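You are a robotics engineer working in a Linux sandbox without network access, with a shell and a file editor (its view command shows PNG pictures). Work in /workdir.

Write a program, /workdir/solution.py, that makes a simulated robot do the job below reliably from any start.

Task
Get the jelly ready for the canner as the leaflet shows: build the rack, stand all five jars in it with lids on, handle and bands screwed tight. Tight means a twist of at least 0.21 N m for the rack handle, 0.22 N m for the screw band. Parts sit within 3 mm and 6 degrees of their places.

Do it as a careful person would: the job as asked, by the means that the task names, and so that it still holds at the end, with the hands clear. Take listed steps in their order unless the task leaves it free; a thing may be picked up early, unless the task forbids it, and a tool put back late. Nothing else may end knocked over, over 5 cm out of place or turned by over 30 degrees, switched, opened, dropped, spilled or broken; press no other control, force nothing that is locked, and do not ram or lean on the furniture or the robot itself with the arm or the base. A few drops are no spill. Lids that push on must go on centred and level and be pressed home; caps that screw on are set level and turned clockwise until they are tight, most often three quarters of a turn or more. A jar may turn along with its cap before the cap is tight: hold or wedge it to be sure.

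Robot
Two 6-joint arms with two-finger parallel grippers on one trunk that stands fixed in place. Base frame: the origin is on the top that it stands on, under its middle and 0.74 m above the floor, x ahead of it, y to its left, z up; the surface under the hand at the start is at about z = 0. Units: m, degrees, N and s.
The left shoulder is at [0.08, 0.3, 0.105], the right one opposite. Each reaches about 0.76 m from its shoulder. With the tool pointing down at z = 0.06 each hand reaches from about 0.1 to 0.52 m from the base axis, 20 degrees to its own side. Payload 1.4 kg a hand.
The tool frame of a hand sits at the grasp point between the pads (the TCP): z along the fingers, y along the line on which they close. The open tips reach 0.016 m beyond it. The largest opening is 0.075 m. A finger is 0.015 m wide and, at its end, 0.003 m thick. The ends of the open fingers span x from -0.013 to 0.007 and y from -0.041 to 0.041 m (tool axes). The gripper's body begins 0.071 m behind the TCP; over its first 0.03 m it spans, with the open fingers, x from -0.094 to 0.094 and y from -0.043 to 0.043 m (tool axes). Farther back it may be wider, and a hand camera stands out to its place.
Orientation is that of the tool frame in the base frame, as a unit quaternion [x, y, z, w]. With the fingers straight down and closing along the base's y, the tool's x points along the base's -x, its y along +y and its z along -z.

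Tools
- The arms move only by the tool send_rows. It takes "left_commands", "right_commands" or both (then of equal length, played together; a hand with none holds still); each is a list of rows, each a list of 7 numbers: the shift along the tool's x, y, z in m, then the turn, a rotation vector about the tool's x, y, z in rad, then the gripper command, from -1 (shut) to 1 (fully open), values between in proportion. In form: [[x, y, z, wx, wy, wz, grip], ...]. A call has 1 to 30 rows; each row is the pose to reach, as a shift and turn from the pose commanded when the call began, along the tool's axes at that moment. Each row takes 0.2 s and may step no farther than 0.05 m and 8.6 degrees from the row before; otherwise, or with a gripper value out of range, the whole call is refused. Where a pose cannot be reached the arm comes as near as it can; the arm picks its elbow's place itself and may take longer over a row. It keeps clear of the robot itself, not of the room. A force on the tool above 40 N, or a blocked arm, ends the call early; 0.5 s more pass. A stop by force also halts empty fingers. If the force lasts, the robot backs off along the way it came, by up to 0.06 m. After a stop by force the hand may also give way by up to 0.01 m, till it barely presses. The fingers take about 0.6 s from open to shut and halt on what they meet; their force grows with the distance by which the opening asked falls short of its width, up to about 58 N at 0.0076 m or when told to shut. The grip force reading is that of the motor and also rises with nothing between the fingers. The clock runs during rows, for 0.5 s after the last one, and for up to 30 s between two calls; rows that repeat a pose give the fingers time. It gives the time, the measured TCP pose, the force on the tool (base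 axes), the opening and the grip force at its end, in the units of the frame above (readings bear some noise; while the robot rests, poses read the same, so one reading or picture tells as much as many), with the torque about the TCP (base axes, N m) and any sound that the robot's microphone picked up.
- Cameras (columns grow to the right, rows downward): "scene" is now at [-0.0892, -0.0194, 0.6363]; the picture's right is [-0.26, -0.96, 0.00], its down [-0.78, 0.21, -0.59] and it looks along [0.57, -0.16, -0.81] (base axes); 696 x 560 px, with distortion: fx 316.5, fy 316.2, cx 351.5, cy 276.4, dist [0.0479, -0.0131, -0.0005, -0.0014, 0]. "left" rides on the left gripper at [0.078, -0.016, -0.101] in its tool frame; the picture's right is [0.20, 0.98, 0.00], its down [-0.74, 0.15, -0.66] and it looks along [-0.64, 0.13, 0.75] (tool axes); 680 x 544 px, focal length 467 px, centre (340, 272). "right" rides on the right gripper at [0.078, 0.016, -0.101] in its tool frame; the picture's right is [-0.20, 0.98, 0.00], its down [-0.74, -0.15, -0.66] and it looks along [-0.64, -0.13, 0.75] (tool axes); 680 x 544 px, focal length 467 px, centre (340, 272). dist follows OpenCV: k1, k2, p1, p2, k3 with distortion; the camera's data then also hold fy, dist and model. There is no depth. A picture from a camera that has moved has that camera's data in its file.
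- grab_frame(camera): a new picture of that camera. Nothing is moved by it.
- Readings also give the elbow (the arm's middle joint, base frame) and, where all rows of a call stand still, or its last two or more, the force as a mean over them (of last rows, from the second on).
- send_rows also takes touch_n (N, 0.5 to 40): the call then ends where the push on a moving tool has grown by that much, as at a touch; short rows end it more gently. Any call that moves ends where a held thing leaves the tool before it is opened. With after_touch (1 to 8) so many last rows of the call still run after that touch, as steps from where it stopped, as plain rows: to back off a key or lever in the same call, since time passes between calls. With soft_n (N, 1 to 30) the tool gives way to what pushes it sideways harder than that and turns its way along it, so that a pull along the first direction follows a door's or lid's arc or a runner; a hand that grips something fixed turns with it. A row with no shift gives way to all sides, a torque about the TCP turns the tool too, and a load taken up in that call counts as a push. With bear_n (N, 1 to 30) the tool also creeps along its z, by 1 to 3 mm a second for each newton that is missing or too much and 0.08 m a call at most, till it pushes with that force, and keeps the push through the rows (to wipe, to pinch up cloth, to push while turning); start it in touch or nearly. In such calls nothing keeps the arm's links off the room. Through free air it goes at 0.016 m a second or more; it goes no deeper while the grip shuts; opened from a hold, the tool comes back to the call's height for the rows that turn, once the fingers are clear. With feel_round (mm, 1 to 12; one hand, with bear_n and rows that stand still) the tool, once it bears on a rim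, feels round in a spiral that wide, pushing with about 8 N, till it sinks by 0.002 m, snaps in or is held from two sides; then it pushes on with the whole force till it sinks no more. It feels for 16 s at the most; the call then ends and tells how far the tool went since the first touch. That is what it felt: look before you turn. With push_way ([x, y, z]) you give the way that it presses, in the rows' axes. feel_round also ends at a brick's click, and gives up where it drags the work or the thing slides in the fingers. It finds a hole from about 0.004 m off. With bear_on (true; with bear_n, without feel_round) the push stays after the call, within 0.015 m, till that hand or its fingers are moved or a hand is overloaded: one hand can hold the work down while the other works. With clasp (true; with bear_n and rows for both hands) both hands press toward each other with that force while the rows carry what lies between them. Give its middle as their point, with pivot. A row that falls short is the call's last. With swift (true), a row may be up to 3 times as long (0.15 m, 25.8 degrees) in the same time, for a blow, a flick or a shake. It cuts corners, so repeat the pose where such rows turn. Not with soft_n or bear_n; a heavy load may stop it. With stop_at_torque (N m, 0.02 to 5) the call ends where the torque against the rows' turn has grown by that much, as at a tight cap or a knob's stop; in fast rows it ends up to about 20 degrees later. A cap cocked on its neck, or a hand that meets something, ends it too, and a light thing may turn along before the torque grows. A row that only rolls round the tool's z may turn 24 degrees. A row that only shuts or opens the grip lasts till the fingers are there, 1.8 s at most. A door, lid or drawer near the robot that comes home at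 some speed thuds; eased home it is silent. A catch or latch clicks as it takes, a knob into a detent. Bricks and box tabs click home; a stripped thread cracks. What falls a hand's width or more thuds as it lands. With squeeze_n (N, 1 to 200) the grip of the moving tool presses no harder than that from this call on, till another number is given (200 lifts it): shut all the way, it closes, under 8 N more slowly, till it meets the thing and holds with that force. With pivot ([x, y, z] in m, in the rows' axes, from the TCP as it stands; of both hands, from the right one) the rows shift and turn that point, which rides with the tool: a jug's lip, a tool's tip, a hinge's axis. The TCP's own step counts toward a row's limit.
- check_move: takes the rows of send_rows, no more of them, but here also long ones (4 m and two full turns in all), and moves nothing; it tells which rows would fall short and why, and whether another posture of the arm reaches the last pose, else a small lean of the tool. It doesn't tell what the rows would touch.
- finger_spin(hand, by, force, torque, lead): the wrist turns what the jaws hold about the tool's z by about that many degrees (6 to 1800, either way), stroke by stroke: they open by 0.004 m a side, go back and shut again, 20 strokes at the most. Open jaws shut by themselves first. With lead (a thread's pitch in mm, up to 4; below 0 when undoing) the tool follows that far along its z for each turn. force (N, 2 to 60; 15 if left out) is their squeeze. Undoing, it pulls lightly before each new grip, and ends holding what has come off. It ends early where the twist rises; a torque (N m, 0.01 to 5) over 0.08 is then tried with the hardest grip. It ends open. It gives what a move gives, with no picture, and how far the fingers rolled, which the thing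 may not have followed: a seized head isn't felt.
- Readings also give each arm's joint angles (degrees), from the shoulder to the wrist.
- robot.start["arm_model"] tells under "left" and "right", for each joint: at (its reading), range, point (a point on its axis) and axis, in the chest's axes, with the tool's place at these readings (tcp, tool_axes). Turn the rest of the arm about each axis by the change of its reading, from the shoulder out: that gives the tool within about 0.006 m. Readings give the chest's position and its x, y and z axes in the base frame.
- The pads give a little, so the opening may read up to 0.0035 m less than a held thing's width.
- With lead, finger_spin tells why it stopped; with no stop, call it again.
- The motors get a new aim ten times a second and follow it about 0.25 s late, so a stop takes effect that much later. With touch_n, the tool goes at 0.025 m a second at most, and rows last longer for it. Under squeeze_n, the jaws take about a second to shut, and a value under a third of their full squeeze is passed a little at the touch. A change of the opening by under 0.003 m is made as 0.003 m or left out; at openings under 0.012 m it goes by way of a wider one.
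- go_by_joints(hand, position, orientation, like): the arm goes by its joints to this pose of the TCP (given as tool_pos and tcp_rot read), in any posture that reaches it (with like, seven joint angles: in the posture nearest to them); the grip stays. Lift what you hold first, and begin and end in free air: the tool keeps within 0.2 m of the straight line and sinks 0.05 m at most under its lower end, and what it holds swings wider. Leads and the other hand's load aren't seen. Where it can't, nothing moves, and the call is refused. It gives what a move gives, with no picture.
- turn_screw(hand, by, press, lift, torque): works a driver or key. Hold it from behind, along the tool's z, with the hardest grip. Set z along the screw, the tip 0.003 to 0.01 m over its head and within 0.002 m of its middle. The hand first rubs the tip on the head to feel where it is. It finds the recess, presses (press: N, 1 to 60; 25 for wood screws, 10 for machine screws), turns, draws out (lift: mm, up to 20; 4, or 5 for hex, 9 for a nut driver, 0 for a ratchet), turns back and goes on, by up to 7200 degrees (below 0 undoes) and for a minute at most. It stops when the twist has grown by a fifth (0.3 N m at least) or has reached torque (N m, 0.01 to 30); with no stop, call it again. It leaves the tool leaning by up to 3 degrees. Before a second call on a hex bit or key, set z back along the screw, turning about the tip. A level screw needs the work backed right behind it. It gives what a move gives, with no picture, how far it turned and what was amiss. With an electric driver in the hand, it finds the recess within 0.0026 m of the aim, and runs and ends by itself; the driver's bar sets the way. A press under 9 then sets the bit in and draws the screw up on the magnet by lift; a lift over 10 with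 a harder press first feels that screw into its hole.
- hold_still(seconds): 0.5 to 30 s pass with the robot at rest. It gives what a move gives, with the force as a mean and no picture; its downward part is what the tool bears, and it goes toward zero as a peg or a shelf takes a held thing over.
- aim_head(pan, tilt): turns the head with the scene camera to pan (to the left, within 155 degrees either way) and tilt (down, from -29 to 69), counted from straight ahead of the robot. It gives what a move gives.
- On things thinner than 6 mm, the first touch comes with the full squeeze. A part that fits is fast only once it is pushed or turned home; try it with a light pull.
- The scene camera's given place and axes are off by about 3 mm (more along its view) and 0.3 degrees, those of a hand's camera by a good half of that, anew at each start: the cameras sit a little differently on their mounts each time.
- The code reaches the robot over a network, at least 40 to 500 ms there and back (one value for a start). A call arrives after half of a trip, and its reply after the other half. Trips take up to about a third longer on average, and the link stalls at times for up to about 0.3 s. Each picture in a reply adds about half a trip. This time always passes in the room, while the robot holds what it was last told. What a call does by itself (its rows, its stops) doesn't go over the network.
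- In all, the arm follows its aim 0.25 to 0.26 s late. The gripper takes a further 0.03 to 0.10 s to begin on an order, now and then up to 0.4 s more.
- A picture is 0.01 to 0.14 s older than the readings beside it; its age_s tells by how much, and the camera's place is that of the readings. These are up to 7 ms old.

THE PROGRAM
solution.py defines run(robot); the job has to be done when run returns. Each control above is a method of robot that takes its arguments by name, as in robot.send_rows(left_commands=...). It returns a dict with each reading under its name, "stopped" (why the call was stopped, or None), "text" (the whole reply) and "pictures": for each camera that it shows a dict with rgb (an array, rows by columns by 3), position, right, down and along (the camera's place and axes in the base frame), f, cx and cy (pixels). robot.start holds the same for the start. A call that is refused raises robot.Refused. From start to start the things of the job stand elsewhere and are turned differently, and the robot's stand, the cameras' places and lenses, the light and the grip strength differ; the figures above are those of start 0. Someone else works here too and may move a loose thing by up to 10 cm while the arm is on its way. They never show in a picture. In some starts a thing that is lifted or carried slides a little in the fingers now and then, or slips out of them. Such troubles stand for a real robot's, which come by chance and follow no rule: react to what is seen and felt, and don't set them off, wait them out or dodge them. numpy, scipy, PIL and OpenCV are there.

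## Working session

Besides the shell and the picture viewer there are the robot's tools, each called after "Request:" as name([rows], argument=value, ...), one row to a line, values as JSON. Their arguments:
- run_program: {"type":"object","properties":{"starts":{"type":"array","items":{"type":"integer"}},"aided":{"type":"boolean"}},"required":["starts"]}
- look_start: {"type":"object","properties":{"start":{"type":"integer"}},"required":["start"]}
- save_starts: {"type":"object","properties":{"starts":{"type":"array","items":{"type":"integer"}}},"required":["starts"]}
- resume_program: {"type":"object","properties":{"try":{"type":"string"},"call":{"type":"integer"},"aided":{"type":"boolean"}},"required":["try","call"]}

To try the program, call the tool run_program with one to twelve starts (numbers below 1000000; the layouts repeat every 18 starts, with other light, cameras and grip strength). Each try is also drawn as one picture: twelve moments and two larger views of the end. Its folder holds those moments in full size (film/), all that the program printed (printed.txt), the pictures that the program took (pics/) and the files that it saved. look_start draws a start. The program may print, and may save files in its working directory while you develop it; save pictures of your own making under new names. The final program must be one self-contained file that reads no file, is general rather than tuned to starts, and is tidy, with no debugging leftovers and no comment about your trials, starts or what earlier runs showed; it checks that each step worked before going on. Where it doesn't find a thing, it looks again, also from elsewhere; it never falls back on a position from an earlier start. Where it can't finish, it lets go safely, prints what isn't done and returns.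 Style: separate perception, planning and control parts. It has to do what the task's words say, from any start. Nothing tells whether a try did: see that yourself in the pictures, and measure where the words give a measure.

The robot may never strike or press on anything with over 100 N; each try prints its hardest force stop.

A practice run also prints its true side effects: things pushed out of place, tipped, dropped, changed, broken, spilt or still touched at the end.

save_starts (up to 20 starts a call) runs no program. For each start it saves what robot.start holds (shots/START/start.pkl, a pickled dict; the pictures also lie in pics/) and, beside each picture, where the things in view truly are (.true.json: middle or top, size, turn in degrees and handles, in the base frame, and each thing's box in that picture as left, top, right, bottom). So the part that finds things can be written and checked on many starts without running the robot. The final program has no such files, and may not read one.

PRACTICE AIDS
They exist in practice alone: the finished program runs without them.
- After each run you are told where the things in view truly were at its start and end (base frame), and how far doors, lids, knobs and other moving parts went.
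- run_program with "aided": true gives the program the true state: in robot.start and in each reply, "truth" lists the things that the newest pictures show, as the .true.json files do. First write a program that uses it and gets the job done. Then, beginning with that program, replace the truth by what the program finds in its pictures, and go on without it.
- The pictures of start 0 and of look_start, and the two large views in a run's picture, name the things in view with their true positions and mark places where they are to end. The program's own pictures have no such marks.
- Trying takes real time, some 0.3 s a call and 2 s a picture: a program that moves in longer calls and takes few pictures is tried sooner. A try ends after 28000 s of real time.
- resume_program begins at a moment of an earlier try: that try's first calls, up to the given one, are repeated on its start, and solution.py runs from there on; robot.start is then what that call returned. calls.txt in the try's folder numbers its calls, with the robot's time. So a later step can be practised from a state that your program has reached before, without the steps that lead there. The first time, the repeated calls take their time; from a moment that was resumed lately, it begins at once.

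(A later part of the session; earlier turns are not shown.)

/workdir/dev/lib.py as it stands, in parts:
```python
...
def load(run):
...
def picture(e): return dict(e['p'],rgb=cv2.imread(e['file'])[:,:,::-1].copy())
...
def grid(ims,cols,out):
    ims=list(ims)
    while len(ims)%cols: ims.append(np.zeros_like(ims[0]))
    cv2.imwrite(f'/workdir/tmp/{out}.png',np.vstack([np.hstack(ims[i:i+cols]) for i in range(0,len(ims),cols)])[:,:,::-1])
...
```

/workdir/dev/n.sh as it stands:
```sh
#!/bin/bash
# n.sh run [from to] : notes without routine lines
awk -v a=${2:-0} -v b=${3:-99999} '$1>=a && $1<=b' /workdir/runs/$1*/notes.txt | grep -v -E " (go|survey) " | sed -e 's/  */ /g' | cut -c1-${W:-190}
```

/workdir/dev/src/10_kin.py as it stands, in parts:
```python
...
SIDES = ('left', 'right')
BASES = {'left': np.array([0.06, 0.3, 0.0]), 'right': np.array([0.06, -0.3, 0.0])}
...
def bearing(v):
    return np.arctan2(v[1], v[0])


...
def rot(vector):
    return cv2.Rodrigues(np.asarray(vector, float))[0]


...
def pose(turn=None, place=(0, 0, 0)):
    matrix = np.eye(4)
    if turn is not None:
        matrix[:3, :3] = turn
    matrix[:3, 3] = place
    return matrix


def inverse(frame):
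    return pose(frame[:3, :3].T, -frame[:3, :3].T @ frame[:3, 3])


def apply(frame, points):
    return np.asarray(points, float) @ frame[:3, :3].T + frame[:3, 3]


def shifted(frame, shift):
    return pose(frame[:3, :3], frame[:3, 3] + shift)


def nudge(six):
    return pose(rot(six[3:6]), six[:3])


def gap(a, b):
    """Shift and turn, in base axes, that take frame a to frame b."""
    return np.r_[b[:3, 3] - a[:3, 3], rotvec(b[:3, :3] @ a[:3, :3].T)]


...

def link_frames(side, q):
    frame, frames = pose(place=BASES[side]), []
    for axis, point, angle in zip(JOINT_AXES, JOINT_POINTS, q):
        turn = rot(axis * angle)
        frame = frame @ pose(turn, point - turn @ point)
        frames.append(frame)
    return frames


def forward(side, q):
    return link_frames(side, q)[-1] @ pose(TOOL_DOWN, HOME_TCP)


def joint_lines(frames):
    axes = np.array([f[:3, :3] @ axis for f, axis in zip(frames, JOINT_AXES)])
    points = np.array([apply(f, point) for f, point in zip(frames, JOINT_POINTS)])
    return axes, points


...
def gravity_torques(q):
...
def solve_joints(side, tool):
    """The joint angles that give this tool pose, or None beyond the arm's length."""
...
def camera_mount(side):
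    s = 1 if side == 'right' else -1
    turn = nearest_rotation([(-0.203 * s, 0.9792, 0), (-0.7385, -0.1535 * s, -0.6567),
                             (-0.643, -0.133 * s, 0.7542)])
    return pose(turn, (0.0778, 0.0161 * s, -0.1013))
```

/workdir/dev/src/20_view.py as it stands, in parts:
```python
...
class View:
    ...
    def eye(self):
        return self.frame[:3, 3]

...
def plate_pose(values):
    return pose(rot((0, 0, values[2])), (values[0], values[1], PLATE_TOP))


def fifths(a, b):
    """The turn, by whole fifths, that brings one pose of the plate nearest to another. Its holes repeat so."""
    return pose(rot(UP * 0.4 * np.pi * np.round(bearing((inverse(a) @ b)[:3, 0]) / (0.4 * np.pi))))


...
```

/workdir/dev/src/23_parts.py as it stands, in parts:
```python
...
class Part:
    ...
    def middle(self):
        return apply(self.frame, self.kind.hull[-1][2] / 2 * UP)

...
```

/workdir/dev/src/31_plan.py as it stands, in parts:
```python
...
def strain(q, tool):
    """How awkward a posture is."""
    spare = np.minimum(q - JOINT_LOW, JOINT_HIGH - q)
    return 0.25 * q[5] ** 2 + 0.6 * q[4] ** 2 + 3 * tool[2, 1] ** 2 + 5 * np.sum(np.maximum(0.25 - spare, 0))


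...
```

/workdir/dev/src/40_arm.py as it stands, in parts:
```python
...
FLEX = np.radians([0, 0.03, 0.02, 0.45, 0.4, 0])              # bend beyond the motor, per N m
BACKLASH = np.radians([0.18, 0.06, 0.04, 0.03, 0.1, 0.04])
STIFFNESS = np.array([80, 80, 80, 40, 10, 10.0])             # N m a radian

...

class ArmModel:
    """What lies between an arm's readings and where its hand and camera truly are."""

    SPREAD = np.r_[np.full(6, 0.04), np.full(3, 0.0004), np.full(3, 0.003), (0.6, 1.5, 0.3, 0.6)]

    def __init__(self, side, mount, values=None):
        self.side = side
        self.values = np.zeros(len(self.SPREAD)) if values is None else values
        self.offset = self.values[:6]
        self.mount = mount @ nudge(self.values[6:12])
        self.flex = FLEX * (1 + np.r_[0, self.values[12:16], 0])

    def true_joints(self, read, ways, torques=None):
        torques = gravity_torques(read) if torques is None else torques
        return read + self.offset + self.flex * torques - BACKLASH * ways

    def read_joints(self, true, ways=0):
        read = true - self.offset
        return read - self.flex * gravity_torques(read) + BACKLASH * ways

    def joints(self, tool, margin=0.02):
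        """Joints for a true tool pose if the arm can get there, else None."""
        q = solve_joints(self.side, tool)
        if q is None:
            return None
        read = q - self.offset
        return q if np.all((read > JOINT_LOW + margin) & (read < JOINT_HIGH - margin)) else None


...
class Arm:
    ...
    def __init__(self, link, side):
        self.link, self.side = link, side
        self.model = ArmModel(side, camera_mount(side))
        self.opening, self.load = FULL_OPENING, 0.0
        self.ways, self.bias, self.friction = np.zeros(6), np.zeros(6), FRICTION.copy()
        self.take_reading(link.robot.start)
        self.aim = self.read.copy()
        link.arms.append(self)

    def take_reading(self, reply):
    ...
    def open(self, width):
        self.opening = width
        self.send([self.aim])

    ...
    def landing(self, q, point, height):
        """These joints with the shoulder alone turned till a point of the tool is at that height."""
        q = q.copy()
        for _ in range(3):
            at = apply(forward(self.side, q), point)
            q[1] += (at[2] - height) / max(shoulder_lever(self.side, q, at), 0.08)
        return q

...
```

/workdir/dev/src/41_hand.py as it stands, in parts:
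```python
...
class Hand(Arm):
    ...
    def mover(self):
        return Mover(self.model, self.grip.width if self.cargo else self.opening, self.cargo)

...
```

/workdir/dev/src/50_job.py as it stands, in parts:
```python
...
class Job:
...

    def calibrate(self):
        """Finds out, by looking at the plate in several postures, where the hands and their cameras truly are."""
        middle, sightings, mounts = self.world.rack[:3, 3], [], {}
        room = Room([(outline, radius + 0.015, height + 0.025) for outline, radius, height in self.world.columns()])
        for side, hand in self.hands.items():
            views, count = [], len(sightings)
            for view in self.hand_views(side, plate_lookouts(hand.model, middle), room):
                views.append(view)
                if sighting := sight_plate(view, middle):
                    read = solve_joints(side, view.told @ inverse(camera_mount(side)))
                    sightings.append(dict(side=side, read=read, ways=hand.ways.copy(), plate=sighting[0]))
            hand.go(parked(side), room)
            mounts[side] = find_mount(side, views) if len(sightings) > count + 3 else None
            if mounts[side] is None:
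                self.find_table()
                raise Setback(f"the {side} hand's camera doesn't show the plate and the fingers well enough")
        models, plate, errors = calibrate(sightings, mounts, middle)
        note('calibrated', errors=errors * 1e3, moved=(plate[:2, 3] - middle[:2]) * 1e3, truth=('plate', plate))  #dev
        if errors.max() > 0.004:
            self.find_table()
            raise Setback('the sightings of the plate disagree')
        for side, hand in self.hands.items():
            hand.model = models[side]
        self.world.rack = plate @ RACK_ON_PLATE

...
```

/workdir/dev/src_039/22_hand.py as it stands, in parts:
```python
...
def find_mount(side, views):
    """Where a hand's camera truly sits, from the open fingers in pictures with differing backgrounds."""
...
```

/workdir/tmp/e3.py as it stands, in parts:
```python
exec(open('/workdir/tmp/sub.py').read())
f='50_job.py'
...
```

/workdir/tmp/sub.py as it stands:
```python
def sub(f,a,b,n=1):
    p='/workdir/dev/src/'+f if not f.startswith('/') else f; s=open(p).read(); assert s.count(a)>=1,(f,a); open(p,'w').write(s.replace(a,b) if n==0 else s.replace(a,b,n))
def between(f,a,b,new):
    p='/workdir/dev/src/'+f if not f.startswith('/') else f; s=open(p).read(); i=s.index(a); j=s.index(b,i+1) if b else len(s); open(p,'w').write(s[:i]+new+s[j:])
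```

```bash
cd /workdir; grep -l feel_round dev/*.py; grep -n "forward(\|link_frames(\|solve_joints(\|ArmModel(" dev/src/*.py dev/lib.py dev/mock.py dev/watch.py | grep -v "^dev/src/10_kin"; cat dev/watch.py dev/build.sh tmp/sub.py dev/lib.py
```

```text
dev/src/20_view.py:165:        return forward(s['side'], model.true_joints(s['read'], s['ways'], torque)) @ model.mount @ s['plate']
dev/src/20_view.py:168:        models = {side: ArmModel(side, mounts[side], x[k * size:(k + 1) * size]) for k, side in enumerate(SIDES)}
dev/src/20_view.py:180:    rough = seen_plate({side: ArmModel(side, mounts[side]) for side in SIDES}, sightings[0], torques[0])
dev/src/24_survey.py:101:        for link, points in zip(link_frames(arm.side, arm.q), (COLUMN, UPPER_ARM, FOREARM, WRIST)):
dev/src/30_room.py:104:        links = link_frames(self.side, q)
dev/src/30_room.py:121:            tool = forward(self.side, q)
dev/src/31_plan.py:96:    return forward(side, np.radians([112 * np.sign(BASES[side][1]), 10, -15, -15, 0, 0]))
dev/src/31_plan.py:233:                            + strain(solve_joints(side, middle), middle))
dev/src/40_arm.py:38:        q = solve_joints(self.side, tool)
dev/src/40_arm.py:74:        self.model = ArmModel(side, camera_mount(side))
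dev/src/40_arm.py:88:        self.read = q + np.linalg.lstsq(system, np.r_[gap(forward(side, q), told) * weights, np.zeros(6)],
dev/src/40_arm.py:100:        return forward(self.side, self.q)
dev/src/40_arm.py:104:        tools, grip = [forward(self.side, self.aim)], float(np.clip(2 * self.opening / FULL_OPENING - 1, -1, 1))
dev/src/40_arm.py:106:            start, end = tools[-1], forward(self.side, np.clip(aim, JOINT_LOW, JOINT_HIGH))
dev/src/40_arm.py:123:        tool = forward(self.side, self.aim)
dev/src/40_arm.py:189:            at = apply(forward(self.side, q), point)
dev/src/40_arm.py:200:            landed, tolerance = apply(forward(self.side, q), point), slack + 0.00005 * attempt
dev/src/40_arm.py:204:            axes, points = joint_lines(link_frames(self.side, q))
dev/src/41_hand.py:122:        return forward(self.side, self.landing(q, self.foot, frame[2, 3] + height))
dev/src/41_hand.py:171:            miss = gap(forward(self.side, self.landing(self.q, self.foot, entry[2, 3])) @ self.cargo.frame, entry)
dev/src/41_hand.py:235:            self.move(forward(self.side, self.landing(self.q, self.foot, self.carried[2, 3] + 0.012)), 0.006)
dev/src/50_job.py:90:                q = solve_joints(hand.side, parked(hand.side)) * (swing, 1, 1, 1, 1, 1)
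dev/src/50_job.py:110:                    read = solve_joints(side, view.told @ inverse(camera_mount(side)))
dev/src/50_job.py:176:        note('TURNING', side, deg=np.degrees(angle), q=np.degrees(solve_joints(side, tool)))  #dev
dev/src/50_job.py:225:        note('LIFT', side, lean=lean, q=np.degrees(solve_joints(side, tool)), meet=meeting[0] @ inverse(tool) @ jar.frame)  #dev
dev/mock.py:26:            T=forward(side,q); a=np.degrees(q*((-1,1,1,1,-1,-1) if side=='left' else 1))+(0,0,90,90,90,0)
dev/mock.py:34:        q=solve_joints(side,forward(side,s.q[side])@last); assert q is not None
dev/watch.py:16:        return '%s grip%d lean%.0f from %s to %s %s cost %.1f q%s' % (v.side, v.part.kind.grips.index(v.grip), np.degrees(np.arctan2(-held[0, 2], -held[2, 2])), _fmt('', v.frame), v.spot.place, _fmt('', v.spot.frame), v.cost, np.degrees(solve_joints(v.side, v.tool)).round().astype(int))

# ---- development only ----
import pickle, time, traceback
np.set_printoptions(precision=2, suppress=True, linewidth=220)
TRUE_NAMES = {'jar': 'jelly', 'sealed jar': 'jelly'}
class Watch:
    log = []; truth = []; t = 0; ncall = 0; npic = 0; job = None; lines = []; t0 = time.time(); marks = []
def _fmt(k, v):
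    if k in ('truth', 'truth2'):
        kind, F = v; name = kind if isinstance(kind, str) else TRUE_NAMES.get(kind.name, kind.name)
        c = F[:3, 3] if isinstance(kind, str) else Part(kind, F).middle
        ts = sorted([t for t in Watch.truth if name in t['name']], key=lambda t: distance(t['centre'], c))[:1]
        return ''.join('T[%s %+.0f,%+.0f z%.0f y%d t%d]' % (name[:3], *((np.array(t['centre']) - c)[:2] * 1e3), 1e3 * t['foot_top_z'][0], t['yaw'], t['tilt']) for t in ts)
    if k == 'hop':
        held = inverse(v.tool) @ v.frame
        return '%s grip%d lean%.0f from %s to %s %s cost %.1f q%s' % (v.side, v.part.kind.grips.index(v.grip), np.degrees(np.arctan2(-held[0, 2], -held[2, 2])), _fmt('', v.frame), v.spot.place, _fmt('', v.spot.frame), v.cost, np.degrees(solve_joints(v.side, v.tool)).round().astype(int))
    if k == 'world':
        return ' '.join('%s%s(%.0f,%.0f)' % (p.kind.name[0], '' if p.upright else '_', *p.middle[:2] * 1e3) for p in v.loose)
    if k == 'trace': return ' < '.join('%s:%d' % (f.name, f.lineno) for f in traceback.extract_tb(__import__('sys').exc_info()[2])[::-1])
    if isinstance(v, np.ndarray) and v.shape == (4, 4): return '(%.0f,%.0f,%.1f t%.0f)' % (*v[:3, 3] * 1e3, np.degrees(np.arccos(np.clip(v[2, 2], -1, 1))))
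    if isinstance(v, np.ndarray) and v.shape == (6,) and k in ('moved', 'miss', 'off'): return '%s=(%.1f %.1f %.1f|%.1f %.1f %.1f)' % (k, *v[:3] * 1e3, *np.degrees(v[3:]))
    if isinstance(v, np.ndarray): return '%s=[%s]' % (k, ' '.join(('%.1f' if np.abs(v).max() > 2 else '%.2f') % x for x in v.ravel()))
    return '%s=%.2f' % (k, v) if isinstance(v, float) else '%s=%s' % (k, v)
def note(*words, **kw):
    line = '%5.0f #%d p%d ' % (Watch.t, Watch.ncall, Watch.npic) + ' '.join(words) + ' ' + ' '.join(_fmt(k, v) for k, v in kw.items())
    Watch.lines.append(line)
    if Watch.job:
        with open('notes.txt', 'a') as f: f.write(line + '\n')
def dump_world(w):
    P = lambda p: (p.kind.name, p.frame.copy(), p.sure)
    return dict(mats=w.mats, leaflet=w.leaflet, rack=w.rack, cloth=w.cloth, pucks=list(w.pucks), loose=[P(p) for p in w.loose], ghosts=[P(p) for p in w.ghosts],
                placed={(k.name, p): f for (k, p), f in w.placed.items()}, tight={(k.name, p) for k, p in w.tight}, sealed=set(w.sealed), upset={k.name for k in w.upset})
class Cap(Exception): pass
class Spy:
    def __init__(s, robot): s._r = robot; s.start = robot.start; s.Refused = robot.Refused
    def __getattr__(s, name):
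        f = getattr(s._r, name)
        def g(**kw):
            if Watch.t > 4000 or Watch.job.setbacks > 11: raise Cap()
            r = f(**kw); Watch.ncall += 1; Watch.t = r.get('t', Watch.t)
            if r.get('truth') is not None: Watch.truth = r['truth']
            if r.get('sound'): note('SOUND', str(r['sound']))
            if r.get('pictures'):
                Watch.npic += 1; job = Watch.job
                Watch.log.append(dict(npic=Watch.npic, ncall=Watch.ncall, t=Watch.t, truth=r.get('truth'), pic={c: {k: v for k, v in p.items() if k != 'rgb'} for c, p in r['pictures'].items()}, world=dump_world(job.world),
                    state={side: dict(tool=h.tool, q=h.q, cam=h.tool @ h.model.mount, width=h.width, values=h.model.values, cargo=h.cargo and (h.cargo.kind.name, h.cargo.frame.copy(), h.cargo.kind is SEALED_JAR)) for side, h in job.hands.items()}))
                if Watch.npic % 20 == 0: pickle.dump(Watch.log, open('log.pkl', 'wb'))
            return r
        return g
def watch(job):
    Watch.job = job; job.link.robot = Spy(job.link.robot)
_run = run
def run(robot):
    try: _run(robot)
    except Cap: print('CAP', Watch.job.world.undone())
    finally:
        pickle.dump(Watch.log, open('log.pkl', 'wb')); print('t=%.0f calls=%d pics=%d real=%.0f cpu=%.0f' % (Watch.t, Watch.ncall, Watch.npic, time.time() - Watch.t0, time.process_time()))
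#!/bin/bash
# build.sh [final | extra.py]
cd /workdir/dev
if [ "$1" = final ]; then cat src/*.py | grep -v '#dev$' > ../solution.py; else cat src/*.py watch.py $1 > ../solution.py; fi
python3 -m py_compile ../solution.py && python3 -m pyflakes ../solution.py 2>/dev/null | head -20
def sub(f,a,b,n=1):
    p='/workdir/dev/src/'+f if not f.startswith('/') else f; s=open(p).read(); assert s.count(a)>=1,(f,a); open(p,'w').write(s.replace(a,b) if n==0 else s.replace(a,b,n))
def between(f,a,b,new):
    p='/workdir/dev/src/'+f if not f.startswith('/') else f; s=open(p).read(); i=s.index(a); j=s.index(b,i+1) if b else len(s); open(p,'w').write(s[:i]+new+s[j:])
import sys, glob, os, pickle, cv2, numpy as np
np.set_printoptions(precision=3,suppress=True,linewidth=190)
exec(''.join(open(f).read() for f in sorted(glob.glob('/workdir/dev/src/*.py'))))
def load(run):
    run=sorted(glob.glob(f'/workdir/runs/{run}*'))[0]
    log=pickle.load(open(run+'/log.pkl','rb'))
    fs=sorted([f for f in glob.glob(f'{run}/pics/*.png') if not os.path.basename(f).startswith('000_')],key=lambda f:int(os.path.basename(f).split('_')[0]))
    pics=[e for e in log if 'pic' in e]
    fs=fs[len(fs)-len(pics):]
    for e,f in zip(pics,fs):
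        e['cam']=list(e['pic'])[0]; e['p']=e['pic'][e['cam']]; e['file']=f
    return log,[None]+pics
def picture(e): return dict(e['p'],rgb=cv2.imread(e['file'])[:,:,::-1].copy())
def view_of(e):
    v=View(picture(e),e['state'][e['cam']]['cam'] if e['cam']!='scene' and 'state' in e else None)
    return v
def grid(ims,cols,out):
    ims=list(ims)
    while len(ims)%cols: ims.append(np.zeros_like(ims[0]))
    cv2.imwrite(f'/workdir/tmp/{out}.png',np.vstack([np.hstack(ims[i:i+cols]) for i in range(0,len(ims),cols)])[:,:,::-1])
def show(v,items,Z=3,S=110,c=None,asp=.7):
    P=[trace(v,sh,F)[1] for sh,F in items]; c=np.vstack(P).mean(0).round() if c is None else np.array(c)
    im=cv2.warpAffine(v.rgb,np.array([[Z,0,-Z*(c[0]-S)+(Z-1)/2],[0,Z,-Z*(c[1]-S*asp)+(Z-1)/2]],float),(int(2*S*Z),int(2*asp*S*Z)),flags=cv2.INTER_CUBIC)
    for px,col in zip(P,((0,0,255),(0,255,0),(255,0,255),(0,255,255))*9):
        for p in px: cv2.circle(im,tuple(((p-(c-(S,S*asp)))*Z+(Z-1)/2).round().astype(int)),2 if Z>2 else 1,col,-1)
    return im
def hview(e):
    v=view_of(e); st=e['state'][e['cam']]; hide_hand(v,st['tool'],st['width']); return v,st['tool']
def world_of(e):
    w=World(); d=e['world']; K={k.name:k for k in KINDS+(SEALED_JAR,)}
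    w.mats,w.leaflet,w.rack,w.cloth,w.pucks=d['mats'],d['leaflet'],d['rack'],d['cloth'],d['pucks']
    w.loose=[Part(K[n],F,s) for n,F,s in d['loose']]; w.ghosts=[Part(K[n],F,s) for n,F,s in d['ghosts']]
    w.placed={(K[n],p):F for (n,p),F in d['placed'].items()}; w.tight={(K[n],p) for n,p in d['tight']}; w.sealed=d.get('sealed',set()); w.upset={K[n] for n in d.get('upset',())}
    return w
def note(*a,**k): pass
def loose_of(w,kind,near=None):
    ps=[p for p in w.loose if p.kind is kind]
    return ps[0] if near is None else min(ps,key=lambda p:distance(p.middle,near))
def tru(e,name): return [(t['centre'],t['yaw'],t['tilt']) for t in e['truth'] if name in t['name']]
```

```bash
cd /workdir; cat > tmp/e1.py <<'EOF'
exec(open('/workdir/tmp/sub.py').read())
sub('10_kin.py','''def link_frames(side, q):
    frame, frames = pose(place=BASES[side]), []''','''def link_frames(side, q, stand=np.eye(4)):
    frame, frames = stand @ pose(place=BASES[side]), []''')
sub('10_kin.py','''def forward(side, q):
    return link_frames(side, q)[-1]''','''def forward(side, q, stand=np.eye(4)):
    return link_frames(side, q, stand)[-1]''')
between('40_arm.py','class ArmModel:','    def true_joints','''class ArmModel:
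    """What lies between an arm's readings and where its hand and camera truly are."""

    # The unknowns: offsets of the joints, the camera's seat, the links' flex, and the shift and tilt of the whole arm.
    SPREAD = np.r_[np.repeat([0.01, 0.04, 0.0004, 0.003], 3), 0.6, 1.5, 0.3, 0.6, np.full(3, 0.003), 0.005, 0.005]

    def __init__(self, side, mount, home, values=None):
        """At the joint readings `home`, those of the start, the tool is about where it is read to be."""
        self.side, self.home = side, home
        self.values = np.zeros(len(self.SPREAD)) if values is None else values
        self.offset = self.values[:6]
        self.mount = mount @ nudge(self.values[6:12])
        self.flex = FLEX * (1 + np.r_[0, self.values[12:16], 0])
        tilt = pose(rot(np.r_[self.values[19:21], 0] + STAND_TILT))
        astray = forward(side, self.true_joints(home, 0), tilt) - forward(side, home)
        self.stand = shifted(tilt, self.values[16:19] - astray[:3, 3])

    def links(self, q):
        return link_frames(self.side, q, self.stand)

    def tool(self, q):
        return forward(self.side, q, self.stand)

''')
sub('40_arm.py','STIFFNESS = ','STAND_TILT = np.array([0, -0.016, 0])\nSTIFFNESS = ')
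sub('40_arm.py','q = solve_joints(self.side, tool)','q = solve_joints(self.side, inverse(self.stand) @ tool)')
sub('40_arm.py','        self.model = ArmModel(side, camera_mount(side))\n','')
sub('40_arm.py','        self.aim = self.read.copy()\n','        self.aim = self.read.copy()\n        self.model = ArmModel(side, camera_mount(side), self.read)\n')
sub('40_arm.py','return forward(self.side, self.q)','return self.model.tool(self.q)')
sub('40_arm.py','apply(forward(self.side, q), point)','apply(self.model.tool(q), point)',0)
sub('40_arm.py','joint_lines(link_frames(self.side, q))','joint_lines(self.model.links(q))')
sub('41_hand.py','forward(self.side, self.landing(','self.model.tool(self.landing(',0)
sub('30_room.py','link_frames(self.side, q)','self.model.links(q)')
sub('30_room.py','forward(self.side, q)','self.model.tool(q)')
sub('24_survey.py','link_frames(arm.side, arm.q)','arm.model.links(arm.q)')
sub('31_plan.py','strain(solve_joints(side, middle), middle)','strain(mover.model.joints(middle), middle)')
between('20_view.py','def calibrate(',None,'''def calibrate(sightings, guesses, middle):
    """Fits both arms' models and the plate's pose to sightings of the plate, whose middle the head has seen.

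    Returns the models, the plate's pose and each sighting's remaining error in m."""
    size = len(ArmModel.SPREAD)
    torques = [gravity_torques(s['read']) for s in sightings]

    def seen_plate(models, s, torque):
        model = models[s['side']]
        return model.tool(model.true_joints(s['read'], s['ways'], torque)) @ model.mount @ s['plate']

    def unpack(x):
        return ({side: ArmModel(side, guesses[side].mount, guesses[side].home, x[k * size:(k + 1) * size])
                 for k, side in enumerate(SIDES)}, plate_pose(x[-3:]))

    def errors(x):
        models, plate = unpack(x)
        seen = [seen_plate(models, sighting, torque) for sighting, torque in zip(sightings, torques)]
        return np.array([gap(plate @ fifths(plate, each), each) for each in seen])

    def residuals(x):
        return np.r_[(errors(x) / np.repeat([0.0004, 0.002], 3)).ravel(), x[:-3] / np.tile(ArmModel.SPREAD, 2),
                     (x[-3:-1] - middle[:2]) / 0.003]

    rough = seen_plate(guesses, sightings[0], torques[0])
    start = np.r_[np.zeros(2 * size), rough[:2, 3], bearing(rough[:3, 0])]
    x = least_squares(residuals, start, x_scale=np.r_[np.tile(ArmModel.SPREAD, 2), 0.01, 0.01, 0.04], max_nfev=8).x
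    return *unpack(x), np.linalg.norm(errors(x)[:, :3], axis=1)


''')
sub('50_job.py','middle, sightings, mounts = ','middle, sightings, guesses = ')
sub('50_job.py','''            mounts[side] = find_mount(side, views) if len(sightings) > count + 3 else None
            if mounts[side] is None:
''','''            if len(sightings) < count + 4 or (mount := find_mount(side, views)) is None:
''')
sub('50_job.py','''fingers well enough")
        models, plate, errors = calibrate(sightings, mounts, middle)''','''fingers well enough")
            guesses[side] = ArmModel(side, mount, hand.model.home)
        models, plate, errors = calibrate(sightings, guesses, middle)''')
EOF
python3 tmp/e1.py; cat dev/mock.py; ls runs | tail -12; W=150 dev/n.sh 039_start48 | grep -n "HOP\|SETBACK\|calib\|SEATED\|TIGHT\|RUN DOWN" | cut -c1-130 | head -40
```

```text
"""Control-flow test: an ideal robot, perception stubbed by the planner's own world."""
import sys; __name__='x'; sys.modules['x']=sys.modules['__main__']; exec(open('/workdir/dev/sv1.py').read())
import traceback
def build(st):
    w,d,v=surveyed(st); w.rack=pose(rot(UP*np.radians([t for t in LAY[st] if 'plate' in t['name']][0]['yaw']+90)),w.rack[:3,3]*(1,1,0))
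    for kind in (SPACER,BAND,LID):
        for t in LAY[st]:
            if NM[kind.name] in t['name']:
                c=np.array(t['centre']); 
                if kind is SPACER:
                    w.loose=[p for p in w.loose if p.kind is not SPACER]
                    w.loose.append(Part(kind,shifted(pose() if t['tilt']<45 else lying(.013,.01,[t['yaw']+90])[0],c*(1,1,0)+w.ground(c)*UP)))
                elif all(distance(c,p.middle)>.03 for p in w.loose if p.kind is kind) and sum(p.kind is kind for p in w.loose)<5: w.loose.append(Part(kind,pose(place=c*(1,1,0)+w.ground(c,.02)*UP)))
    for p in w.loose:
        if p.kind is LID: p.frame=pose(place=p.frame[:3,3]*(1,1,0)+.019*UP)
        elif p.upright and abs(w.inside_mat(p.frame[:3,3]))>.03 and p.kind is not SPACER: p.frame=pose(rot(UP*bearing(p.frame[:3,0])),p.frame[:3,3]*(1,1,0)+w.ground(p.frame[:3,3])*UP)
    return w
FRICTION*=0; FLEX*=0; BACKLASH*=0; STIFFNESS*=1e6
class Robot:
    class Refused(Exception): pass
    def __init__(s):
        s.q={side:np.radians([0,25,-14.5,-10.3,0,0]) for side in SIDES}; s.t=0; s.start=s.reply(); s.start['head pan, tilt']=(0,50); s.grip={side:1 for side in SIDES}
    def reply(s):
        r={'stopped':None,'t':s.t}
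        for side,q in s.q.items():
            T=forward(side,q); a=np.degrees(q*((-1,1,1,1,-1,-1) if side=='left' else 1))+(0,0,90,90,90,0)
            r.update({side+'_joint angles':np.insert(a,2,0),side+'_tool_pos':T[:3,3],side+'_tcp_rot':Rotation.from_matrix(T[:3,:3]).as_quat(),side+'_gripper_width':(getattr(s,'grip',{}).get(side,1)+1)/2*.075 or .04,side+'_wrist_force':(0,0,0),side+'_torque':(0,0,0)})
        return r
    def send_rows(s,left_commands=None,right_commands=None,**k):
        side,rows=('left',left_commands) if left_commands else ('right',right_commands)
        assert 1<=len(rows)<=30; last=np.eye(4)
        for row in rows:
            F=nudge(np.array(row)); g=gap(last,F); assert np.linalg.norm(g[:3])<=.05 and np.linalg.norm(g[3:])<=np.radians(8.6); last=F
        q=solve_joints(side,forward(side,s.q[side])@last); assert q is not None
        s.q[side]=q; s.grip[side]=rows[-1][6]; s.t+=.2*len(rows)+.9; return s.reply()
    def go_by_joints(s,**k): s.t+=1; return s.reply()
    def aim_head(s,**k): s.t+=1; return s.reply()
class FakeView:
    def hide(s,*a): pass
    eye=np.zeros(3)
S=types.SimpleNamespace(out='',twist=0,rng=None,dropped=[],p=0,slipped=set(),strokes=0,cpu=0)
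def note(*words,**kw):
    if words[0]=='HOP':
        v=kw['hop']; S.out+=' %s:%s%d%s(%.0f)'%(words[1][:2],v.side[0]+'s'*v.part.kind.grips.index(v.grip),v.lean,'>' if v.spot.place is not None else '^' if v.spot.frame[2,2]>.7 else '_',v.cost)
    if words[0]=='TURNING': S.out+='[%s%.0f]'%(words[1][0],kw['deg'])
    if words[0]=='LIFT': S.out+='{%s%d}'%(words[1][0],kw['lean'])
    if words[0]=='SETBACK': S.out+=' !!'+words[1]+' @'+'<'.join(f.name for f in traceback.extract_tb(sys.exc_info()[2])[::-1][:4])+'!!'
    if words[0]=='stroke': S.strokes+=1
def look(s): s.link.robot.t+=.8; return FakeView()
Hand.look=look; Job.head_view=lambda s,*a: FakeView(); Job.find_table=lambda s:None; Job.calibrate=lambda s:None
World.follow_plate=lambda s,v:None
def update(w,v):
    w.loose+=S.dropped; S.dropped=[]
    w.loose+=[g for g in w.ghosts]; w.ghosts=[]
real_update=World.update
def holds(h,grip): return h.side not in S.slipped
Hand.holds=holds
_go=Hand.go
def go(h,*a):
    _go(h,*a)
    if h.cargo and h.side not in S.slipped and S.rng.random()<S.p:
        w=h.world; k=h.cargo.kind; rests=list(k.rests)+list(k.falls); room=Room(w.columns())
        pts=S.job.planner.free_points(room,max(k.hull[0][0],.03),14); pt=pts[S.rng.integers(len(pts))]
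        R=rests[S.rng.integers(len(rests))] if k is not LID else k.falls[0]
        S.dropped.append(Part(k,shifted(R,pt))); S.slipped.add(h.side); S.out+=' <drop %s %s>'%(k.name,'up' if R[2,2]>.7 else 'flip' if R[2,2]<-.7 else 'lie')
Hand.go=go
_rec=Job.recover
def recover(j):
    try: _rec(j)
    finally: S.slipped-={s for s in SIDES if j.hands[s].cargo is None}
Job.recover=recover
locate=lambda v,w,p,s:p.frame
locate_in_hand=lambda v,t,c,g:c.frame
locate_rack=lambda v,w,wide=False:w.rack
locate_carried=lambda v,c,f:f
def locate_racked(v,w,shape,frame,place):
    if shape is BAND.shape and sys._getframe(2).f_code.co_name=='run_down': return shifted(frame,-.0008*UP)
    return frame
def twist_about(h,frame):
    f=sys._getframe(1).f_code.co_name
    if f=='stroke': return .5*(h.world.handle_turn>np.radians(1400) and (HANDLE,0) not in h.world.tight)
    if f=='wring' or f=='<listcomp>': S.twist+=.1; return S.twist
    return 0
Arm.twist_about=twist_about
_route=Mover.route
def route(m,a,b,room):
    t=time.time(); r=_route(m,a,b,room)
    if time.time()-t>8: S.out+='(slow %.0fs)'%(time.time()-t)
    if r: S.len+=sum(span(a,b) for a,b in zip(r,r[1:])); S.legs+=len(r)-1; S.n+=1; S.cpu+=time.time()-t; S.worst=max(S.worst,len(r)-1)
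    if r is None:
        S.nr=getattr(S,'nr',0)+1; h=S.job.hands[m.side]
        pickle.dump((m.side,a,b,room.tops,None if room.bodies is None else room.bodies.data,h.grip.width if h.cargo else h.opening,h.cargo and (h.cargo.kind.name,h.cargo.frame)),open(f'/workdir/tmp/nr_{S.st}_{S.nr}.pkl','wb')); S.out+=f'(nr_{S.st}_{S.nr})'
    return r
Mover.route=route
_lower=Arm.lower
def lower(h,point,height,**k):
    f=sys._getframe(1).f_code.co_name
    return _lower(h,point,height+(.008 if f=='set_down' else .008 if h.cargo.kind is HANDLE else .004 if h.cargo.kind is LID else 0),**k)
Arm.lower=lower
def mock(st,p=0,seed=0):
    robot=Robot(); job=Job(robot); World.update=real_update; w=build(st); World.update=update; job.world.__dict__.update(w.__dict__); S.job=job; S.st=st; S.nr=0; S.len=S.legs=S.n=S.cpu=S.worst=0
    for k in (LID,BAND,JAR):
        while job.world.missing(k): job.world.loose.append(Part(k,shifted(k.rests[0],job.planner.free_points(Room(job.world.columns()),.03,9)[-1])))
    S.out=''; S.rng=np.random.default_rng(seed+st); S.p=p; S.dropped=[]; S.slipped=set(); t=time.time()
    try: job.attempt(job.work); job.finish()
    except Exception: traceback.print_exc()
    print(st,S.out,'| sim %.0f cpu %.0f routes %d legs %d worst %d len %.1f cpu %.0f'%(robot.t,time.time()-t,S.n,S.legs,S.worst,S.len,S.cpu),flush=True)
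if len(sys.argv)>2:
    for st in map(int,sys.argv[2:]): mock(st,float(sys.argv[1]))
037_start1
037_start2
037_start5
038_start2
039_start18
039_start19
039_start21
039_start27
039_start28
039_start32
039_start35
039_start48
1: 84 #39 p15 calibrated errors=[0.45 0.60 0.33 0.46 0.51 0.39 0.65 0.42 0.33 0.50 0.31 0.72 0.36 0.24] moved=[-0.38 0.97] T[pla -
2: 84 #40 p16 HOP spacer left grip0 lean20 from (455,8,0.0 t0) to 0 (301,17,6.0 t0) cost 1.2 q[-38 45 -25 -35 -12 -36]
14: 127 #62 p20 SEATED spacer place=0 off=(-0.7 -0.1 0.6|0.0 0.1 0.0) T[spa -2,+1 z6 y-15 t0] T[pla -2,+2 z0 y-90 t0]
15: 127 #63 p21 HOP divider right grip0 lean-0 from (352,-279,8.0 t0) to 0 (302,18,32.0 t0) cost 0.7 q[ 2 17 17 -34 0 14]
38: 192 #99 p28 SEATED divider place=0 off=(0.3 -0.4 1.3|0.0 -0.1 0.5) T[div +4,+8 z32 y-17 t0] T[pla +2,+2 z0 y-90 t0]
39: 192 #100 p29 HOP handle right grip0 lean-30 from (468,-454,8.1 t82) to None (250,-110,0.0 t0) cost 9.0 q[ -6 -4 56 -98 26 23]
46: 234 #116 p33 HOP handle left grip0 lean15 from (250,-110,0.0 t0) to 0 (298,18,46.0 t0) cost 0.2 q[-65 38 -31 -22 1 5]
60: 292 #144 p38 SEATED handle place=0 off=(-0.2 -0.8 2.1|0.1 -0.1 0.0) T[han -2,+3 z51 y87 t0] T[pla -2,+3 z0 y-90 t0]
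140: 499 #271 p50 HANDLE TIGHT total=1430.00
144: 520 #278 p52 SEATED divider place=0 off=(-0.3 0.7 1.1|0.1 -0.1 0.2) T[div -1,+8 z32 y-18 t0] T[pla -3,+2 z0 y-90 t0]
145: 520 #279 p53 HOP jar left grip0 lean-0 from (352,314,8.0 t0) to 3 (249,-15,6.0 t0) cost 0.1 q[ 2 15 10 -25 0 2]
160: 557 #300 p58 SEATED jar place=3 off=(-0.2 0.2 1.1|-0.2 -0.1 -0.0) T[jel -0,+2 z6 y179 t0] T[pla +53,+41 z0 y-90 t0]
161: 557 #301 p59 HOP jar left grip0 lean-0 from (352,403,8.0 t0) to 1 (322,83,6.0 t0) cost 0.2 q[ 18 19 5 -24 0 8]
164: 570 #307 p61 SETBACK the jar is not where it was take:2010 < install:2351 < attempt:2498
165: 578 #310 p62 HOP jar left grip0 lean-10 from (346,343,8.0 t0) to 1 (322,83,6.0 t0) cost 0.5 q[ -2 17 10 -20 -7 47]
180: 616 #332 p67 SEATED jar place=1 off=(0.8 -0.1 -0.8|-0.0 0.1 0.0) T[jel +1,+1 z6 y-18 t0] T[pla -20,-62 z0 y-90 t0]
181: 616 #333 p68 HOP jar left grip0 lean10 from (429,315,8.0 t0) to 0 (364,22,6.0 t0) cost 0.8 q[ 2 22 0 -32 0 2]
199: 654 #356 p74 SEATED jar place=0 off=(-0.0 0.1 0.2|0.1 -0.1 -0.0) T[jel -1,+4 z6 y-132 t0] T[pla -67,+3 z0 y-90 t0]
200: 654 #357 p75 HOP jar left grip0 lean10 from (440,199,8.0 t0) to 4 (320,-41,6.0 t0) cost 0.8 q[-15 28 -8 -29 -1 -5]
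212: 686 #376 p79 SEATED jar place=4 off=(-0.3 0.2 1.0|-0.1 -0.3 -0.0) T[jel -1,+3 z6 y-93 t0] T[pla -22,+65 z0 y-90 t0]
213: 686 #377 p80 HOP jar left grip0 lean40 from (457,426,8.0 t0) to 2 (250,61,6.0 t0) cost 1.8 q[ 11 11 20 -65 -24 -32]
215: 692 #379 p81 SETBACK the jar is not where it was take:2010 < install:2351 < attempt:2498
216: 701 #382 p82 HOP jar left grip0 lean30 from (418,397,8.0 t0) to 2 (250,61,6.0 t0) cost 1.6 q[ 14 5 24 -59 -3 -5]
231: 742 #404 p87 SEATED jar place=2 off=(0.2 0.0 0.1|0.1 -0.3 0.0) T[jel -3,+2 z6 y-151 t0] T[pla +49,-37 z0 y-90 t0]
232: 742 #405 p88 HOP lid left grip0 lean-0 from (275,225,19.0 t0) to 3 (250,-16,68.0 t0) cost 0.1 q[-19 4 32 -36 0 1]
242: 775 #423 p92 SEATED lid place=3 off=(1.6 0.4 0.1|-0.1 0.0 0.0) T[lid +0,+3 z66 y-171 t0] T[jel +0,+3 z6 y179 t0]
243: 775 #424 p93 HOP lid left grip0 lean10 from (275,314,19.0 t0) to 4 (323,-40,68.0 t0) cost 0.1 q[ 4 -9 43 -45 1 3]
253: 809 #441 p97 SEATED lid place=4 off=(-0.2 1.7 -1.3|0.0 0.1 -0.0) T[lid -3,+4 z66 y-140 t0] T[jel -2,+4 z6 y-93 t0]
254: 809 #442 p98 HOP lid left grip0 lean-0 from (351,225,19.0 t0) to 1 (325,85,68.0 t0) cost 0.2 q[-14 19 14 -33 0 -4]
264: 838 #460 p102 SEATED lid place=1 off=(-0.8 -0.2 -1.8|-0.0 0.1 -0.0) T[lid -3,+2 z66 y-63 t0] T[jel -3,+2 z6 y-18 t0]
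265: 838 #461 p103 HOP lid left grip0 lean-10 from (276,402,19.0 t0) to 0 (369,22,68.0 t0) cost 1.0 q[ 11 8 30 -32 -8 51]
281: 880 #487 p109 SEATED lid place=0 off=(-0.9 -0.6 -0.9|-0.0 0.0 0.0) T[lid -1,+2 z66 y-2 t0] T[jel -1,+3 z6 y-132 t0]
282: 880 #488 p110 HOP lid left grip0 lean-10 from (200,403,19.0 t0) to 2 (251,61,68.0 t0) cost 1.1 q[ 16 -8 47 -33 -8 55]
295: 911 #505 p115 SEATED lid place=2 off=(1.3 0.4 -0.5|0.0 -0.0 0.0) T[lid -2,+4 z66 y139 t0] T[jel -2,+4 z6 y-151 t0]
296: 911 #506 p116 HOP band left grip0 lean-0 from (184,193,8.0 t0) to 3 (249,-19,62.0 t0) cost 0.2 q[-39 -10 47 -37 0 -9]
305: 947 #525 p120 SEATED band place=3 off=(-3.0 1.6 2.4|-0.2 -0.0 -0.0) T[ban -2,+4 z62 y-15 t0] T[jel -2,+4 z6 y-180 t0]
327: 1024 #572 p128 RUN DOWN top=63.97 now=59.60 strokes=6
356: 1124 #626 p134 SEATED sealed jar place=3 off=(0.5 0.5 1.3|-0.3 0.3 -0.0) T[jel -2,+3 z6 y159 t0] T[pla +51,+41 z0 y-90 t0]
357: 1124 #627 p135 HOP band right grip0 lean-0 from (190,-185,8.0 t0) to 2 (248,58,62.0 t0) cost 0.5 q[ 41 -7 45 -38 0 1]
370: 1191 #659 p140 SEATED band place=2 off=(-2.5 -0.6 2.1|0.1 0.1 0.0) T[ban -1,-77 z57 y-133 t0] T[jel -2,+1 z6 y-155 t0]
```

```bash
cd /workdir; W=150 dev/n.sh 039_start48 911 950; cat > tmp/a.py <<'EOF'
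exec(open('/workdir/dev/lib.py').read())
log,P=load('039_start48')
grid([picture(P[k])['rgb'] for k in (119,120)],2,'o')
EOF
python3 tmp/a.py
```

```text
 911 #505 p115 racked fit=0.78 moved=(1.3 0.4 -0.5|0.0 -0.0 0.0)
 911 #505 p115 SEATED lid place=2 off=(1.3 0.4 -0.5|0.0 -0.0 0.0) T[lid -2,+4 z66 y139 t0] T[jel -2,+4 z6 y-151 t0]
 911 #506 p116 HOP band left grip0 lean-0 from (184,193,8.0 t0) to 3 (249,-19,62.0 t0) cost 0.2 q[-39 -10 47 -37 0 -9]
 919 #508 p117 locate band fit=0.77 (186,195,8.6 t1) moved=(2.1 1.9 0.6|-0.3 -0.5 -0.0) T[ban -4,-0 z8 y57 t0]
 921 #510 p118 locate band fit=0.81 (186,195,8.8 t1) moved=(0.0 -0.4 0.2|-0.1 -0.5 0.0) T[ban -4,+0 z8 y57 t0]
 926 #512 p118 shut width=49.20 miss=(-0.5 0.7 0.1|0.0 -0.0 -0.1) moved=(-1.1 -0.2 -1.2|0.3 0.3 0.1)
 934 #516 p119 in hand band fit=0.74 moved=(0.0 0.2 0.3|-0.2 -0.4 0.0)
 934 #516 p119 racked fit=0.58 moved=(1.3 -0.3 0.3|0.1 0.1 -0.0)
 934 #516 p119 aim miss=(1.6 -0.5 0.0|0.7 0.2 0.0)
 943 #521 p119 tilted on foot=[-1.7 0.7 -6.3] T[ban -2,+3 z62 y-15 t0]
 947 #525 p120 racked fit=0.67 moved=(-3.0 1.6 2.4|-0.2 0.0 -0.0)
 947 #525 p120 SEATED band place=3 off=(-3.0 1.6 2.4|-0.2 -0.0 -0.0) T[ban -2,+4 z62 y-15 t0] T[jel -2,+4 z6 y-180 t0]
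 947 #525 p120 TURNING left deg=80.00 q=[-62.7 30.8 -14.2 -16.6 0.0 27.8]
 949 #527 p121 racked fit=0.74 moved=(1.7 -0.3 2.2|-0.3 -0.0 0.0)
```

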